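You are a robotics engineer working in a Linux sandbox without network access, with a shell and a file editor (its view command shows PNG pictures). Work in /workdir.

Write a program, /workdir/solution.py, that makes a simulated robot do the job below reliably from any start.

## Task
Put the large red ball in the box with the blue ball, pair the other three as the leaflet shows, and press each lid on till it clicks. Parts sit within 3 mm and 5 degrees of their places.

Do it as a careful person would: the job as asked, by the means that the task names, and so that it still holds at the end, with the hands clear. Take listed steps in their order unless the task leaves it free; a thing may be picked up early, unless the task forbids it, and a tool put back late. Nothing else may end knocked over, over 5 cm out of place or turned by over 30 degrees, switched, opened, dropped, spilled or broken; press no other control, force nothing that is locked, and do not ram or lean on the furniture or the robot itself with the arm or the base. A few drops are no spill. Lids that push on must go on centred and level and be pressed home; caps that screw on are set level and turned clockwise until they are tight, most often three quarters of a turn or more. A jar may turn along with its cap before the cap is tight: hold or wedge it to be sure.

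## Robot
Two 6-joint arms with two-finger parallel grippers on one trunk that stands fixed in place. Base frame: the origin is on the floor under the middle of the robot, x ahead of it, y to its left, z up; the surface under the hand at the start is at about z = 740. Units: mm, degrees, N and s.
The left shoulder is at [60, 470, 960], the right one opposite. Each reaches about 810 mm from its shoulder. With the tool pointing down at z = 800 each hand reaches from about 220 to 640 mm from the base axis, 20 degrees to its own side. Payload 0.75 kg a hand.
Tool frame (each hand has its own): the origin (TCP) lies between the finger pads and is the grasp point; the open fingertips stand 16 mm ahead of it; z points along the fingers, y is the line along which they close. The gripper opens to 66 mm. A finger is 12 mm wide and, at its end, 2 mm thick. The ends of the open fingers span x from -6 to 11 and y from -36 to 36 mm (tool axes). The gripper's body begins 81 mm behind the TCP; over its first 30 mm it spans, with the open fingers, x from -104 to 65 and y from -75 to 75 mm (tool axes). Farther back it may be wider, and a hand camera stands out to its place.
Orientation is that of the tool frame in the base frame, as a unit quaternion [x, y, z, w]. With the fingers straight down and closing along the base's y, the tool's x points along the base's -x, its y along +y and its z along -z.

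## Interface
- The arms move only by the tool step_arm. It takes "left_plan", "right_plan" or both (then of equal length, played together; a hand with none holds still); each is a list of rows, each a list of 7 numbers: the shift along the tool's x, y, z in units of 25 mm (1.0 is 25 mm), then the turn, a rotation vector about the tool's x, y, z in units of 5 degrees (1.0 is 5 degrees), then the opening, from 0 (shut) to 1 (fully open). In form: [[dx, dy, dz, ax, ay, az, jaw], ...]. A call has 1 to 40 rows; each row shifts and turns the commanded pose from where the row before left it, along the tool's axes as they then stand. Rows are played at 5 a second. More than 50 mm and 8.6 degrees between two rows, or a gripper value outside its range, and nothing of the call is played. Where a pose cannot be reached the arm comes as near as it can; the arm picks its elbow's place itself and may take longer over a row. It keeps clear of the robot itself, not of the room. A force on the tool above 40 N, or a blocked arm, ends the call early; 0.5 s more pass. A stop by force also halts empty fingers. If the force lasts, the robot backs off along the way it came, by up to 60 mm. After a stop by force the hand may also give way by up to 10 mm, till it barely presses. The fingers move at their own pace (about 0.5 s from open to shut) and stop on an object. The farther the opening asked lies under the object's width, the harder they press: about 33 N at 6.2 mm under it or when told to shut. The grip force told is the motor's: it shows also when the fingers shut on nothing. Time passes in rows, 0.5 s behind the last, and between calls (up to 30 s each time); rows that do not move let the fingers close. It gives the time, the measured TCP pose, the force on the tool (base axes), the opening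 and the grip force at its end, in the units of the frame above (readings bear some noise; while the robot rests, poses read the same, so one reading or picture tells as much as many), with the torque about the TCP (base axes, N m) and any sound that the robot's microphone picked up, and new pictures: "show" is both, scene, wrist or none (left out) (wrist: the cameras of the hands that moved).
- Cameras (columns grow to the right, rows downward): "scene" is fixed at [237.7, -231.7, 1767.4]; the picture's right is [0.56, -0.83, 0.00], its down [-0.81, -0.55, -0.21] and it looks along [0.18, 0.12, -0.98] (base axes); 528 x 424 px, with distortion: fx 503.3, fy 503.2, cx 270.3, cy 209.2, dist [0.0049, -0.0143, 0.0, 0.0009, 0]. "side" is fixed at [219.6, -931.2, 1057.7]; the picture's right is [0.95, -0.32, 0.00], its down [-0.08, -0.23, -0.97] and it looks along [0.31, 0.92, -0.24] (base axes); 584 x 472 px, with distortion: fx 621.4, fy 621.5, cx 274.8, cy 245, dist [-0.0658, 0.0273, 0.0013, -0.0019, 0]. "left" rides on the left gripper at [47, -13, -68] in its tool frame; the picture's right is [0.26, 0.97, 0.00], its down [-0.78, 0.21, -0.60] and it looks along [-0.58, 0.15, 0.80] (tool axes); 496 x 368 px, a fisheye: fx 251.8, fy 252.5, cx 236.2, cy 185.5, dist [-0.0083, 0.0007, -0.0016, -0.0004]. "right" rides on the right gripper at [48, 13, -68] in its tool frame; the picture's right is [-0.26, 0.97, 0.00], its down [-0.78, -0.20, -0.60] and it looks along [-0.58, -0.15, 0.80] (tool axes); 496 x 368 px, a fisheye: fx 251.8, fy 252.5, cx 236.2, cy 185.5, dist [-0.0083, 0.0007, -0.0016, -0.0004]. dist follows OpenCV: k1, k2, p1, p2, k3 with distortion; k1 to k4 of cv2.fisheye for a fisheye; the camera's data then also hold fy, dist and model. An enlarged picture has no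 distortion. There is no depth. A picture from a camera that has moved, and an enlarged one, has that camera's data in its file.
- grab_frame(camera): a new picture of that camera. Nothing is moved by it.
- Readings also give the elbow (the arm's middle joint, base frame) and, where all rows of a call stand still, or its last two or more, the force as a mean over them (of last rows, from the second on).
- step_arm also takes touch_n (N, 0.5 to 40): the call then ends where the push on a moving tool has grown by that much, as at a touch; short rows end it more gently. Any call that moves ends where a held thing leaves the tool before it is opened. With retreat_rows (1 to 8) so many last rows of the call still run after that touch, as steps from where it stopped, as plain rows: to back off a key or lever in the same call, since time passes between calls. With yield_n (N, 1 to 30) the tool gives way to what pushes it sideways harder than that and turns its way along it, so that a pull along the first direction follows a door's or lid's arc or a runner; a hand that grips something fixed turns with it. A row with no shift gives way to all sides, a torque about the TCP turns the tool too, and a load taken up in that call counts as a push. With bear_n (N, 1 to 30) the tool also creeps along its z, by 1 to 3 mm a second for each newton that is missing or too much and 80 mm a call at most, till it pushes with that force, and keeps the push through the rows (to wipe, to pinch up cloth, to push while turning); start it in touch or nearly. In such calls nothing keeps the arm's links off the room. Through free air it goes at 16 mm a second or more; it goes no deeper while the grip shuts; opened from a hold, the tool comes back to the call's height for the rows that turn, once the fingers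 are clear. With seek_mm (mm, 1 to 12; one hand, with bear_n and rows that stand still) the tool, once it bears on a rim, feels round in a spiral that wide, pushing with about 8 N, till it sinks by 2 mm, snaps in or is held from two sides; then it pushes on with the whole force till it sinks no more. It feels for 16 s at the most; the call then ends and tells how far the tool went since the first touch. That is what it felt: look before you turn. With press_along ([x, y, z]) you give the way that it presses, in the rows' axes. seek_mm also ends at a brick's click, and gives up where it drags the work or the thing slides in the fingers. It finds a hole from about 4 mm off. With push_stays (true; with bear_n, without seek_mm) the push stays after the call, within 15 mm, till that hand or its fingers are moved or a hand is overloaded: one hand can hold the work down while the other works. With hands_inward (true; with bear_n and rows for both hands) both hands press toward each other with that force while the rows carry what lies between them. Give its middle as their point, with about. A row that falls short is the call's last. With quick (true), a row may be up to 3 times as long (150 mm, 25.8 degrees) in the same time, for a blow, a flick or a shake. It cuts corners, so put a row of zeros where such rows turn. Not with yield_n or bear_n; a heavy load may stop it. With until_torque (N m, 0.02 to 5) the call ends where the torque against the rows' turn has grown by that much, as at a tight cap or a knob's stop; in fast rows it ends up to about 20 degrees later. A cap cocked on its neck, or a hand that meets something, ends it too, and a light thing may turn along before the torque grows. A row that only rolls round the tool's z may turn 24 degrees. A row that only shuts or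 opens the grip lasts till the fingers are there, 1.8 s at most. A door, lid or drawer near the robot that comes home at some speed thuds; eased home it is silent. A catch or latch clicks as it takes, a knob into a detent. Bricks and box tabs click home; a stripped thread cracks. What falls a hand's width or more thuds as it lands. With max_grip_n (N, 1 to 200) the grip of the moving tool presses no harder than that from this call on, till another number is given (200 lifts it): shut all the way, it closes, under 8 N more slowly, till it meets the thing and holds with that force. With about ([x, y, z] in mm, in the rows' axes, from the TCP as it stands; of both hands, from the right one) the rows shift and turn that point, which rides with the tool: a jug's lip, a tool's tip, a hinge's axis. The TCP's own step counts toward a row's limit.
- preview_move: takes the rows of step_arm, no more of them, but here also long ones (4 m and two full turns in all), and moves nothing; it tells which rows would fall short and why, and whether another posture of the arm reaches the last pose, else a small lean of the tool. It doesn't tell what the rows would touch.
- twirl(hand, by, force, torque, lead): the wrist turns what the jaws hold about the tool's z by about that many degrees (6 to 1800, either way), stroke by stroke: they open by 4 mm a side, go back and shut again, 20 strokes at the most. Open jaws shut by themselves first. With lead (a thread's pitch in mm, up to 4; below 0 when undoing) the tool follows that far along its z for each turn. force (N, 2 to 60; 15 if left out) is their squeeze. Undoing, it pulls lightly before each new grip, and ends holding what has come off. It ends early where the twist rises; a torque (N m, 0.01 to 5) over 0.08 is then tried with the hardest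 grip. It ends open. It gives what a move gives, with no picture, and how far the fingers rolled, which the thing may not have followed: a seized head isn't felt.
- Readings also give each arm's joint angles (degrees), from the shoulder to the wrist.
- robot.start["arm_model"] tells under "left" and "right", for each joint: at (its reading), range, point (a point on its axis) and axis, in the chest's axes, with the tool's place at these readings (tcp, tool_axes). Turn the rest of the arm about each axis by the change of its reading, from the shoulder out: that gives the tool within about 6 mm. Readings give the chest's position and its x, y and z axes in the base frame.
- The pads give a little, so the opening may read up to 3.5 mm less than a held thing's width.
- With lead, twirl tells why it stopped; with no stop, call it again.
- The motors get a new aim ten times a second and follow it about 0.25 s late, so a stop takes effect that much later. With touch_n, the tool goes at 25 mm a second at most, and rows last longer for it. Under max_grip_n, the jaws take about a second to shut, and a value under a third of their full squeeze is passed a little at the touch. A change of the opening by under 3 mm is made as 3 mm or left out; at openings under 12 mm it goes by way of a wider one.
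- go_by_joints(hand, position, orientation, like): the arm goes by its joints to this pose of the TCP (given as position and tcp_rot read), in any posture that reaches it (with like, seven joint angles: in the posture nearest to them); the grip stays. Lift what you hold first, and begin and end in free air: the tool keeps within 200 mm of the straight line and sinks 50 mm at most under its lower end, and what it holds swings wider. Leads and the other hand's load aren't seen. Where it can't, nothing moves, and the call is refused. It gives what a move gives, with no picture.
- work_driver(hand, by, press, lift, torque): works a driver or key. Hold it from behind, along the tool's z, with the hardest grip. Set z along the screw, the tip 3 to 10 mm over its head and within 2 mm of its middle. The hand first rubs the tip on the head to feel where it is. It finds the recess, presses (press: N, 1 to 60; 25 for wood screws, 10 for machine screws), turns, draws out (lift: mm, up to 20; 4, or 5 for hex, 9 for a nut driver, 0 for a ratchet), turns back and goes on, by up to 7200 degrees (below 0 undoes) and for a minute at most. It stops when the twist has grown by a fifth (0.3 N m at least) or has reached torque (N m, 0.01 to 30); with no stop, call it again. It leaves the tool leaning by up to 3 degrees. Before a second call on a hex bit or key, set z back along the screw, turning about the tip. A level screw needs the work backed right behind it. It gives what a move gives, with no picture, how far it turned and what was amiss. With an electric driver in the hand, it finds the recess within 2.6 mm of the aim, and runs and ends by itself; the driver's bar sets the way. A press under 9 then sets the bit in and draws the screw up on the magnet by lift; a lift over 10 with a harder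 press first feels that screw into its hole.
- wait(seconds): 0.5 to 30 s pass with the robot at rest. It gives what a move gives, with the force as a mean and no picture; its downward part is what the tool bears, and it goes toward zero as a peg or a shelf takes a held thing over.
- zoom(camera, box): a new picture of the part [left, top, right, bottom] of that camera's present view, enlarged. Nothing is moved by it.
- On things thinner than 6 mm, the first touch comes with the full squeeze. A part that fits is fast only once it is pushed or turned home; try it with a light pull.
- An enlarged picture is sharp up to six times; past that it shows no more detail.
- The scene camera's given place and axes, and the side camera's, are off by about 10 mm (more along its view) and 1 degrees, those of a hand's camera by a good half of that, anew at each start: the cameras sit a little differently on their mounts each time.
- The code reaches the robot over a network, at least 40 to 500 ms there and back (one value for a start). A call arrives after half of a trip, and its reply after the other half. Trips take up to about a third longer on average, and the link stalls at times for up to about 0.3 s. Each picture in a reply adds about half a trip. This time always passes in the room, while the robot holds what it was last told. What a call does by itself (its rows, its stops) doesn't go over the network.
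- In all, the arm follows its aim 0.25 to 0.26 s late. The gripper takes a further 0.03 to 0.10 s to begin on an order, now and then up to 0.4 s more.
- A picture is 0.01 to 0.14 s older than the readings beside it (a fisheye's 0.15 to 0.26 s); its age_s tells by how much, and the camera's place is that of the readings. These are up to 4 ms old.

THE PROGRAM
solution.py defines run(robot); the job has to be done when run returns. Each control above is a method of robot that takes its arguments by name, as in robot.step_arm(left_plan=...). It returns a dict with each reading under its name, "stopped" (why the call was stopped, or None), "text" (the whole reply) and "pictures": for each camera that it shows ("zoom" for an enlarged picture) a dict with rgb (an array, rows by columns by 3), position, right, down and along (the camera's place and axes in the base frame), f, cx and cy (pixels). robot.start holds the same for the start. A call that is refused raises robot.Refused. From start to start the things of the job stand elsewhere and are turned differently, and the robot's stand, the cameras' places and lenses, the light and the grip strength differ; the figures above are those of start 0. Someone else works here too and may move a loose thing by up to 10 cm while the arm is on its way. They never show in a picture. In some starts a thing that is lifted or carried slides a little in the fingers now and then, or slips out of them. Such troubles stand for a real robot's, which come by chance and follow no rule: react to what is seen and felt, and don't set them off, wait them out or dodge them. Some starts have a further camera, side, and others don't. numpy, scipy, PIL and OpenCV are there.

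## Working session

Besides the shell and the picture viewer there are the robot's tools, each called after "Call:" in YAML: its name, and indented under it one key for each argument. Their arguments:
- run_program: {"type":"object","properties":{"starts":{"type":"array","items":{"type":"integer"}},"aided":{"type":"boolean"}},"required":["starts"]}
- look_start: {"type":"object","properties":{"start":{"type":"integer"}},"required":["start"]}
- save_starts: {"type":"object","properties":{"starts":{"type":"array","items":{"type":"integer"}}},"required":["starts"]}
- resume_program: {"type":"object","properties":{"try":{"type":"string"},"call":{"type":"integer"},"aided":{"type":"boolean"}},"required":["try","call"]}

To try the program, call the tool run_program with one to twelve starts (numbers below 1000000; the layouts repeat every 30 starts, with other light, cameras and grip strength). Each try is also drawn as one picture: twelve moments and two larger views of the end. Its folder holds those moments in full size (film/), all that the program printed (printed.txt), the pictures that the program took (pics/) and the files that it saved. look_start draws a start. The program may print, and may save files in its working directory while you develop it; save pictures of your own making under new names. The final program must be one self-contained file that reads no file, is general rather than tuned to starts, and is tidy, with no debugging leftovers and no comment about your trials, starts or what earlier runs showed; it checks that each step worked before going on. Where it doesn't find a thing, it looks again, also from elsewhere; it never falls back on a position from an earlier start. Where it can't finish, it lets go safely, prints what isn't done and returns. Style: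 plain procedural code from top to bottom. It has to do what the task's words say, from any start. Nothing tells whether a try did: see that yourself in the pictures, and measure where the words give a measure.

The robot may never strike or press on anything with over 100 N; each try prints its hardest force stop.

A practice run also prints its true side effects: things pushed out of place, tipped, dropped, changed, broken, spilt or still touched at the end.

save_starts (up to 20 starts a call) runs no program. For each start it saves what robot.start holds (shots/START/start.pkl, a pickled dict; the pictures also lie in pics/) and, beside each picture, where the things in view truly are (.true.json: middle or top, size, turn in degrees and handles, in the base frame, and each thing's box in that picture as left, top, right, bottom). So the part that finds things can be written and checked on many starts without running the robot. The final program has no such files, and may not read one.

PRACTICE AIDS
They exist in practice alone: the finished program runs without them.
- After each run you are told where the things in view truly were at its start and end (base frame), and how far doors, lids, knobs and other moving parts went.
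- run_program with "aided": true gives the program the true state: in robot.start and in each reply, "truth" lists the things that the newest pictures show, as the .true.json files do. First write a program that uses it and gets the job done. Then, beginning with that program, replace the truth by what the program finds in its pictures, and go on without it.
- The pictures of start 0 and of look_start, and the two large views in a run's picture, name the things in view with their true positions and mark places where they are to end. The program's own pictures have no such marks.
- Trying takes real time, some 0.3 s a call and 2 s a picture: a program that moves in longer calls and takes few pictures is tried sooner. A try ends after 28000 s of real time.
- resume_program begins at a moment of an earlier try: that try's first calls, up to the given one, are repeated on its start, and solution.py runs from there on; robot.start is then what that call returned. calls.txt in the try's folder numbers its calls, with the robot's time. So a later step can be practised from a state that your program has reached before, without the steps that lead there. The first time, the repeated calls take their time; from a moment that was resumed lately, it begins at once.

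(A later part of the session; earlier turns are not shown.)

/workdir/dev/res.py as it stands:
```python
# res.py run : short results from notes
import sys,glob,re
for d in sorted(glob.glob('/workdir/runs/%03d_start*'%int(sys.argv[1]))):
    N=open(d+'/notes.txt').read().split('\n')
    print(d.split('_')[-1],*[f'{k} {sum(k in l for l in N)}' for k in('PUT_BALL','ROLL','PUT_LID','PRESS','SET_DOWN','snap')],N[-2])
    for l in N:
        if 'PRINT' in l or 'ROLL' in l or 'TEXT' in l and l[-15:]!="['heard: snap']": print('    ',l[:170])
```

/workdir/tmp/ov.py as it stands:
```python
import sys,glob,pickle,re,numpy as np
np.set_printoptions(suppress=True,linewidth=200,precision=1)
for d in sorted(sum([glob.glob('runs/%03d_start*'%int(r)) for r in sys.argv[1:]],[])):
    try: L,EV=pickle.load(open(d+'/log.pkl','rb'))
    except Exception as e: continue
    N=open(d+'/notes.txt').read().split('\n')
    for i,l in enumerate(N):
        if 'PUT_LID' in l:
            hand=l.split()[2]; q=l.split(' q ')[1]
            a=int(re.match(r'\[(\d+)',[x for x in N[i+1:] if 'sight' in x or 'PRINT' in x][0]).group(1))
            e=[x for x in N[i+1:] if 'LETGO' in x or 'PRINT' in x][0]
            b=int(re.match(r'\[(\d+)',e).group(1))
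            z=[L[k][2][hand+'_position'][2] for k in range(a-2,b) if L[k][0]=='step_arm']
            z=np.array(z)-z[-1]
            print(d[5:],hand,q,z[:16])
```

Call:
run_program:
  starts: [21,23,25,27,28,29]
  aided: true

```text
start 21: the program ran to its end; ended at 735 s after 312 calls; force stops 0; side effects: none; picture: runs/033_start21/film.png
truly, at the start (base frame, mm): sample box middle [485.0, 130.0, 759.0], turned -90.0 degrees; large ball middle [501.0, 130.0, 763.0], turned -90.0 degrees; sample box middle [485.0, 50.0, 759.0], turned -90.0 degrees; large ball middle [501.0, 50.0, 763.0], turned -90.0 degrees; sample box middle [485.0, -30.0, 759.0], turned -90.0 degrees; large ball middle [502.0, -30.0, 763.0], turned -90.0 degrees; sample box middle [485.0, -110.0, 759.0], turned -90.0 degrees; large ball middle [502.0, -110.0, 763.0], turned -90.0 degrees; large ball middle [261.0, -25.0, 751.0], turned -113.0 degrees; large ball middle [572.0, 56.0, 751.0], turned -148.0 degrees; large ball middle [279.0, 55.0, 757.0], turned -16.0 degrees; large ball middle [470.0, 271.0, 751.0], turned -49.0 degrees; box lid middle [352.0, -37.0, 749.0], turned -80.0 degrees; box lid middle [319.0, -124.0, 749.0], turned 63.0 degrees; box lid middle [638.0, -174.0, 749.0], turned 168.0 degrees; box lid middle [304.0, -233.0, 749.0], turned -43.0 degrees
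truly, at the end (base frame, mm): sample box middle [485.0, 130.0, 759.0], turned -90.0 degrees; large ball middle [501.0, 130.0, 763.0], turned -90.0 degrees; sample box middle [485.0, 50.0, 759.0], turned -90.0 degrees; large ball middle [501.0, 50.0, 763.0], turned -90.0 degrees; sample box middle [485.0, -30.0, 759.0], turned -90.0 degrees; large ball middle [501.0, -30.0, 763.0], turned -90.0 degrees; sample box middle [485.0, -110.0, 759.0], turned -90.0 degrees; large ball middle [501.0, -110.0, 763.0], turned -90.0 degrees; large ball middle [468.0, 130.0, 763.0], turned 101.0 degrees; large ball middle [469.0, 50.0, 763.0], turned -103.0 degrees; large ball middle [468.0, -30.0, 763.0], turned 46.0 degrees; large ball middle [468.0, -110.0, 763.0], turned 85.0 degrees; box lid middle [485.0, 50.0, 773.0], turned -90.0 degrees; box lid middle [485.0, 130.0, 772.0], turned 90.0 degrees; box lid middle [485.0, -30.0, 773.0], turned 90.0 degrees; box lid middle [484.0, -110.0, 773.0], turned -90.0 degrees

start 23: the program ran to its end; ended at 829 s after 328 calls; force stops 0; side effects: none; picture: runs/033_start23/film.png
truly, at the start (base frame, mm): sample box middle [485.0, 230.0, 759.0], turned -90.0 degrees; large ball middle [502.0, 230.0, 763.0], turned -90.0 degrees; sample box middle [485.0, 150.0, 759.0], turned -90.0 degrees; large ball middle [502.0, 150.0, 763.0], turned -90.0 degrees; sample box middle [485.0, 70.0, 759.0], turned -90.0 degrees; large ball middle [502.0, 70.0, 763.0], turned -90.0 degrees; sample box middle [485.0, -10.0, 759.0], turned -90.0 degrees; large ball middle [502.0, -10.0, 763.0], turned -90.0 degrees; large ball middle [463.0, 358.0, 751.0], turned 20.0 degrees; large ball middle [388.0, 186.0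, 751.0], turned -97.0 degrees; large ball middle [374.0, -45.0, 751.0], turned -34.0 degrees; large ball middle [265.0, 275.0, 757.0], turned -149.0 degrees; box lid middle [320.0, 77.0, 749.0], turned -86.0 degrees; box lid middle [554.0, -112.0, 749.0], turned 54.0 degrees; box lid middle [298.0, -96.0, 749.0], turned -165.0 degrees; box lid middle [405.0, -131.0, 749.0], turned 133.0 degrees
truly, at the end (base frame, mm): sample box middle [485.0, 230.0, 759.0], turned -90.0 degrees; large ball middle [501.0, 230.0, 763.0], turned -90.0 degrees; sample box middle [485.0, 150.0, 759.0], turned -90.0 degrees; large ball middle [501.0, 150.0, 763.0], turned -90.0 degrees; sample box middle [485.0, 70.0, 759.0], turned -90.0 degrees; large ball middle [502.0, 70.0, 763.0], turned -90.0 degrees; sample box middle [485.0, -10.0, 759.0], turned -90.0 degrees; large ball middle [502.0, -9.0, 763.0], turned -90.0 degrees; large ball middle [468.0, 231.0, 763.0], turned -128.0 degrees; large ball middle [468.0, 150.0, 763.0], turned 113.0 degrees; large ball middle [469.0, 70.0, 763.0], turned 27.0 degrees; large ball middle [469.0, -10.0, 763.0], turned 4.0 degrees; box lid middle [484.0, 231.0, 773.0], turned -90.0 degrees; box lid middle [485.0, 150.0, 772.0], turned 90.0 degrees; box lid middle [485.0, 70.0, 772.0], turned -90.0 degrees; box lid middle [485.0, -9.0, 773.0], turned -90.0 degrees

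start 25: the program ran to its end; ended at 884 s after 345 calls; force stops 0; side effects: none; picture: runs/033_start25/film.png
truly, at the start (base frame, mm): sample box middle [485.0, 130.0, 759.0], turned -90.0 degrees; large ball middle [502.0, 130.0, 763.0], turned -90.0 degrees; sample box middle [485.0, 50.0, 759.0], turned -90.0 degrees; large ball middle [502.0, 50.0, 763.0], turned -90.0 degrees; sample box middle [485.0, -30.0, 759.0], turned -90.0 degrees; large ball middle [502.0, -30.0, 763.0], turned -90.0 degrees; sample box middle [485.0, -110.0, 759.0], turned -90.0 degrees; large ball middle [502.0, -110.0, 763.0], turned -90.0 degrees; large ball middle [571.0, -77.0, 751.0], turned -138.0 degrees; large ball middle [411.0, 86.0, 759.0], turned 129.0 degrees; large ball middle [483.0, -201.0, 751.0], turned -38.0 degrees; large ball middle [318.0, 219.0, 759.0], turned -146.0 degrees; box lid middle [344.0, -28.0, 749.0], turned 164.0 degrees; box lid middle [301.0, -136.0, 749.0], turned -101.0 degrees; box lid middle [316.0, -237.0, 749.0], turned 104.0 degrees; box lid middle [567.0, -239.0, 749.0], turned 19.0 degrees
truly, at the end (base frame, mm): sample box middle [485.0, 130.0, 759.0], turned -90.0 degrees; large ball middle [502.0, 130.0, 763.0], turned -90.0 degrees; sample box middle [485.0, 50.0, 759.0], turned -90.0 degrees; large ball middle [502.0, 50.0, 763.0], turned -90.0 degrees; sample box middle [485.0, -30.0, 759.0], turned -90.0 degrees; large ball middle [502.0, -30.0, 763.0], turned -90.0 degrees; sample box middle [485.0, -110.0, 759.0], turned -90.0 degrees; large ball middle [501.0, -110.0, 763.0], turned -90.0 degrees; large ball middle [469.0, 130.0, 763.0], turned 47.0 degrees; large ball middle [468.0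, 50.0, 763.0], turned -25.0 degrees; large ball middle [469.0, -30.0, 763.0], turned 126.0 degrees; large ball middle [468.0, -111.0, 763.0], turned 5.0 degrees; box lid middle [485.0, 130.0, 772.0], turned -90.0 degrees; box lid middle [485.0, -30.0, 772.0], turned 90.0 degrees; box lid middle [484.0, -111.0, 773.0], turned -90.0 degrees; box lid middle [485.0, 50.0, 772.0], turned -90.0 degrees

start 27: the program ran to its end; ended at 738 s after 293 calls; force stops 0; side effects: none; picture: runs/033_start27/film.png
truly, at the start (base frame, mm): sample box middle [485.0, 180.0, 759.0], turned -90.0 degrees; large ball middle [502.0, 180.0, 763.0], turned -90.0 degrees; sample box middle [485.0, 100.0, 759.0], turned -90.0 degrees; large ball middle [502.0, 100.0, 763.0], turned -90.0 degrees; sample box middle [485.0, 20.0, 759.0], turned -90.0 degrees; large ball middle [502.0, 20.0, 763.0], turned -90.0 degrees; sample box middle [485.0, -60.0, 759.0], turned -90.0 degrees; large ball middle [502.0, -60.0, 763.0], turned -90.0 degrees; large ball middle [439.0, 281.0, 751.0], turned 48.0 degrees; large ball middle [573.0, 132.0, 751.0], turned -39.0 degrees; large ball middle [413.0, 8.0, 759.0], turned -23.0 degrees; large ball middle [270.0, 132.0, 751.0], turned -154.0 degrees; box lid middle [312.0, 41.0, 749.0], turned 87.0 degrees; box lid middle [321.0, -75.0, 749.0], turned 81.0 degrees; box lid middle [323.0, -181.0, 749.0], turned 81.0 degrees; box lid middle [462.0, -174.0, 749.0], turned 59.0 degrees
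truly, at the end (base frame, mm): sample box middle [485.0, 180.0, 759.0], turned -90.0 degrees; large ball middle [502.0, 180.0, 763.0], turned -90.0 degrees; sample box middle [485.0, 100.0, 759.0], turned -90.0 degrees; large ball middle [501.0, 100.0, 763.0], turned -90.0 degrees; sample box middle [485.0, 20.0, 759.0], turned -90.0 degrees; large ball middle [502.0, 20.0, 763.0], turned -90.0 degrees; sample box middle [485.0, -60.0, 759.0], turned -90.0 degrees; large ball middle [501.0, -60.0, 763.0], turned -90.0 degrees; large ball middle [468.0, 179.0, 763.0], turned 81.0 degrees; large ball middle [468.0, 101.0, 763.0], turned 52.0 degrees; large ball middle [469.0, 21.0, 763.0], turned -21.0 degrees; large ball middle [468.0, -60.0, 763.0], turned 180.0 degrees; box lid middle [485.0, 180.0, 772.0], turned 90.0 degrees; box lid middle [485.0, 100.0, 772.0], turned 90.0 degrees; box lid middle [486.0, 21.0, 773.0], turned -90.0 degrees; box lid middle [485.0, -60.0, 772.0], turned -90.0 degrees

start 28: the program ran to its end; ended at 819 s after 350 calls; force stops 0; side effects: none; picture: runs/033_start28/film.png
truly, at the start (base frame, mm): sample box middle [485.0, 30.0, 759.0], turned -90.0 degrees; large ball middle [502.0, 30.0, 763.0], turned -90.0 degrees; sample box middle [485.0, -50.0, 759.0], turned -90.0 degrees; large ball middle [502.0, -50.0, 763.0], turned -90.0 degrees; sample box middle [485.0, -130.0, 759.0], turned -90.0 degrees; large ball middle [502.0, -130.0, 763.0], turned -90.0 degrees; sample box middle [485.0, -210.0, 759.0], turned -90.0 degrees; large ball middle [502.0, -210.0, 763.0], turned -90.0 degrees; large ball middle [558.0, -316.0, 751.0], turned -70.0 degrees; large ball middle [422.0, 104.0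, 751.0], turned 4.0 degrees; large ball middle [325.0, 94.0, 757.0], turned 24.0 degrees; large ball middle [345.0, 243.0, 751.0], turned 31.0 degrees; box lid middle [330.0, -132.0, 749.0], turned 26.0 degrees; box lid middle [331.0, -243.0, 749.0], turned -105.0 degrees; box lid middle [305.0, -319.0, 749.0], turned 87.0 degrees; box lid middle [404.0, -356.0, 749.0], turned -20.0 degrees
truly, at the end (base frame, mm): sample box middle [485.0, 30.0, 759.0], turned -90.0 degrees; large ball middle [501.0, 29.0, 763.0], turned -90.0 degrees; sample box middle [485.0, -50.0, 759.0], turned -90.0 degrees; large ball middle [501.0, -50.0, 763.0], turned -90.0 degrees; sample box middle [485.0, -130.0, 759.0], turned -90.0 degrees; large ball middle [501.0, -130.0, 763.0], turned -90.0 degrees; sample box middle [485.0, -210.0, 759.0], turned -90.0 degrees; large ball middle [501.0, -210.0, 763.0], turned -90.0 degrees; large ball middle [468.0, 30.0, 763.0], turned 136.0 degrees; large ball middle [468.0, -49.0, 763.0], turned 166.0 degrees; large ball middle [468.0, -131.0, 763.0], turned -98.0 degrees; large ball middle [468.0, -209.0, 763.0], turned -176.0 degrees; box lid middle [485.0, -210.0, 772.0], turned 90.0 degrees; box lid middle [485.0, -130.0, 772.0], turned 90.0 degrees; box lid middle [485.0, -50.0, 772.0], turned -90.0 degrees; box lid middle [485.0, 30.0, 772.0], turned -90.0 degrees
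Trying again: a lid is not where it was

start 29: the program ran to its end; ended at 917 s after 359 calls; force stops 0; side effects: none; picture: runs/033_start29/film.png
truly, at the start (base frame, mm): sample box middle [535.0, 130.0, 759.0], turned -90.0 degrees; large ball middle [552.0, 130.0, 763.0], turned -90.0 degrees; sample box middle [535.0, 50.0, 759.0], turned -90.0 degrees; large ball middle [552.0, 50.0, 763.0], turned -90.0 degrees; sample box middle [535.0, -30.0, 759.0], turned -90.0 degrees; large ball middle [552.0, -30.0, 763.0], turned -90.0 degrees; sample box middle [535.0, -110.0, 759.0], turned -90.0 degrees; large ball middle [552.0, -110.0, 763.0], turned -90.0 degrees; large ball middle [439.0, 227.0, 751.0], turned -78.0 degrees; large ball middle [463.0, 92.0, 759.0], turned -114.0 degrees; large ball middle [500.0, 224.0, 751.0], turned -132.0 degrees; large ball middle [322.0, -106.0, 751.0], turned -25.0 degrees; box lid middle [372.0, -26.0, 749.0], turned -82.0 degrees; box lid middle [395.0, -136.0, 749.0], turned 160.0 degrees; box lid middle [389.0, -247.0, 749.0], turned 39.0 degrees; box lid middle [600.0, -237.0, 749.0], turned -132.0 degrees
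truly, at the end (base frame, mm): sample box middle [535.0, 130.0, 759.0], turned -90.0 degrees; large ball middle [551.0, 130.0, 763.0], turned -90.0 degrees; sample box middle [535.0, 50.0, 759.0], turned -90.0 degrees; large ball middle [551.0, 51.0, 763.0], turned -90.0 degrees; sample box middle [535.0, -30.0, 759.0], turned -90.0 degrees; large ball middle [551.0, -31.0, 763.0], turned -89.0 degrees; sample box middle [535.0, -110.0, 759.0], turned -90.0 degrees; large ball middle [552.0, -110.0, 763.0], turned -90.0 degrees; large ball middle [519.0, 129.0, 763.0], turned 130.0 degrees; large ball middle [518.0, 52.0, 763.0], turned 39.0 degrees; large ball middle [518.0, -31.0, 763.0], turned 23.0 degrees; large ball middle [519.0, -111.0, 763.0], turned 122.0 degrees; box lid middle [535.0, 130.0, 772.0], turned -90.0 degrees; box lid middle [535.0, 50.0, 772.0], turned -90.0 degrees; box lid middle [536.0, -109.0, 773.0], turned -90.0 degrees; box lid middle [535.0, -30.0, 772.0], turned -90.0 degrees
Trying again: a lid is not where it was
```

```bash
cd /workdir && python3 dev/res.py 33; python3 tmp/ov.py 33 | cut -c1-150; grep -h "ball None" runs/033*/notes.txt | awk '{print $4}' | sort | tr '\n' ' '
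```

```text
start21 PUT_BALL 4 ROLL 0 PUT_LID 4 PRESS 4 SET_DOWN 0 snap 4 [312] cpu 41.73
start23 PUT_BALL 4 ROLL 0 PUT_LID 4 PRESS 4 SET_DOWN 1 snap 4 [328] cpu 50.35
start25 PUT_BALL 4 ROLL 0 PUT_LID 4 PRESS 4 SET_DOWN 2 snap 4 [345] cpu 59.85
start27 PUT_BALL 4 ROLL 0 PUT_LID 4 PRESS 4 SET_DOWN 0 snap 4 [293] cpu 40.55
start28 PUT_BALL 4 ROLL 0 PUT_LID 4 PRESS 4 SET_DOWN 1 snap 4 [350] cpu 53.15
     [220] PRINT Trying again: a lid is not where it was
start29 PUT_BALL 4 ROLL 0 PUT_LID 4 PRESS 4 SET_DOWN 0 snap 4 [359] cpu 47.51
     [181] PRINT Trying again: a lid is not where it was
033_start21 right [56. 63. 60. -46. 43. -91.] [ 9.4 -1.  -0.1  0. ]
033_start21 right [40. 66. 43. 0. 72. 42.] [ 7.5 -1.8  0.3 -1.5  0. ]
033_start21 left [-48. 66. 44. 10. 60. 127.] [12.6  1.4  0.8  0. ]
033_start21 left [-48. 51. 79. 41. 36. -78.] [12.2 -0.3  0.  -0.2  0. ]
033_start23 left [-40. 53. 70. 11. 48. 137.] [ 5.3 -0.6 -0.3  0. ]
033_start23 left [-27. 62. 54. -5. 79. -22.] [11.4 -1.5 -0.9  0.1  0.5  0. ]
033_start23 right [54. 70. 40. -22. 58. -115.] [10.6  2.8 -0.2  1.4  1.1 -1.9  0. ]
033_start23 left [-45. 66. 44. 9. 65. -46.] [12.  -0.8  2.  -0.5 -0.3 -0.4 -0.2  0.3  1.7  1.4 -1.1  0. ]
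033_start25 right [50. 71. 35. -11. 66. -127.] [10.5 -1.8  2.1  0. ]
033_start25 right [44. 57. 62. -11. 52. -130.] [10.5 -1.5  0.6 -0.1  0. ]
033_start25 left [-42. 54. 68. 10. 46. 128.] [13.2  1.1  1.1  1.6  1.7  0. ]
033_start25 left [-49. 66. 45. 10. 60. 124.] [9.9 1.8 0. ]
033_start27 left [-33. 63. 50. -5. 75. -33.] [11.1 -0.9  2.6  0. ]
033_start27 right [48. 65. 46. -11. 61. -129.] [ 9.  -1.4 -3.5  0.2 -0.3 -0.3 -0.6  0. ]
033_start27 right [57. 74. 32. -30. 59. -111.] [11.8  0. ]
033_start27 left [-45. 59. 58. 11. 53. -53.] [11.6  0.1  0. ]
033_start28 right [48. 67. 43. -9. 63. -128.] [10.9 -1.3 -3.1 -0.9  0. ]
033_start28 right [42. 55. 66. -10. 50. -132.] [11.1 -2.   0. ]
033_start28 right [29. 62. 53. 6. 77. 27.] [11.  -0.3 -0.5 -0.2 -0.9  0.8  1.7 -0.8 -2.  -1.5  0.5 -1.   0.3 -0.6  0.   0.6]
033_start28 right [59. 75. 34. -38. 57. -103.] [11.5  0.7 -1.9  0. ]
033_start29 right [39. 66. 45. -7. 61. -140.] [7.3 0.2 0.  0. ]
033_start29 left [-38. 62. 52. 9. 57. 138.] [10.1 -1.7 -1.4 -1.5 -0.2  0.3 -2.  -0.5 -2.6  1.3  0. ]
033_start29 right [49. 71. 35. -18. 61. -126.] [14.   1.   1.6  0.9 -0.7  0.7  1.6  0.6  1.5  2.   0.6 -0.4  0. ]
033_start29 left [-52. 64. 58. 44. 43. 99.] [14.3  0.7  1.2 -0.2 -0.4 -0.3  0. ]
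0.41 0.43 0.45 0.48 0.51 0.53 0.55 0.64 0.65 0.65 0.67 0.71 0.72 0.72 0.75 0.77 0.77 0.78 0.78 0.79 0.79 0.80 0.80 0.81 0.81 0.82 0.83 0.84 0.84 0.84 0.84 0.84 0.84 0.85 0.85 0.85 0.85 0.86 0.87 0.87 0.87 0.87 0.88 0.88 0.88 0.88 0.88 0.92 
```

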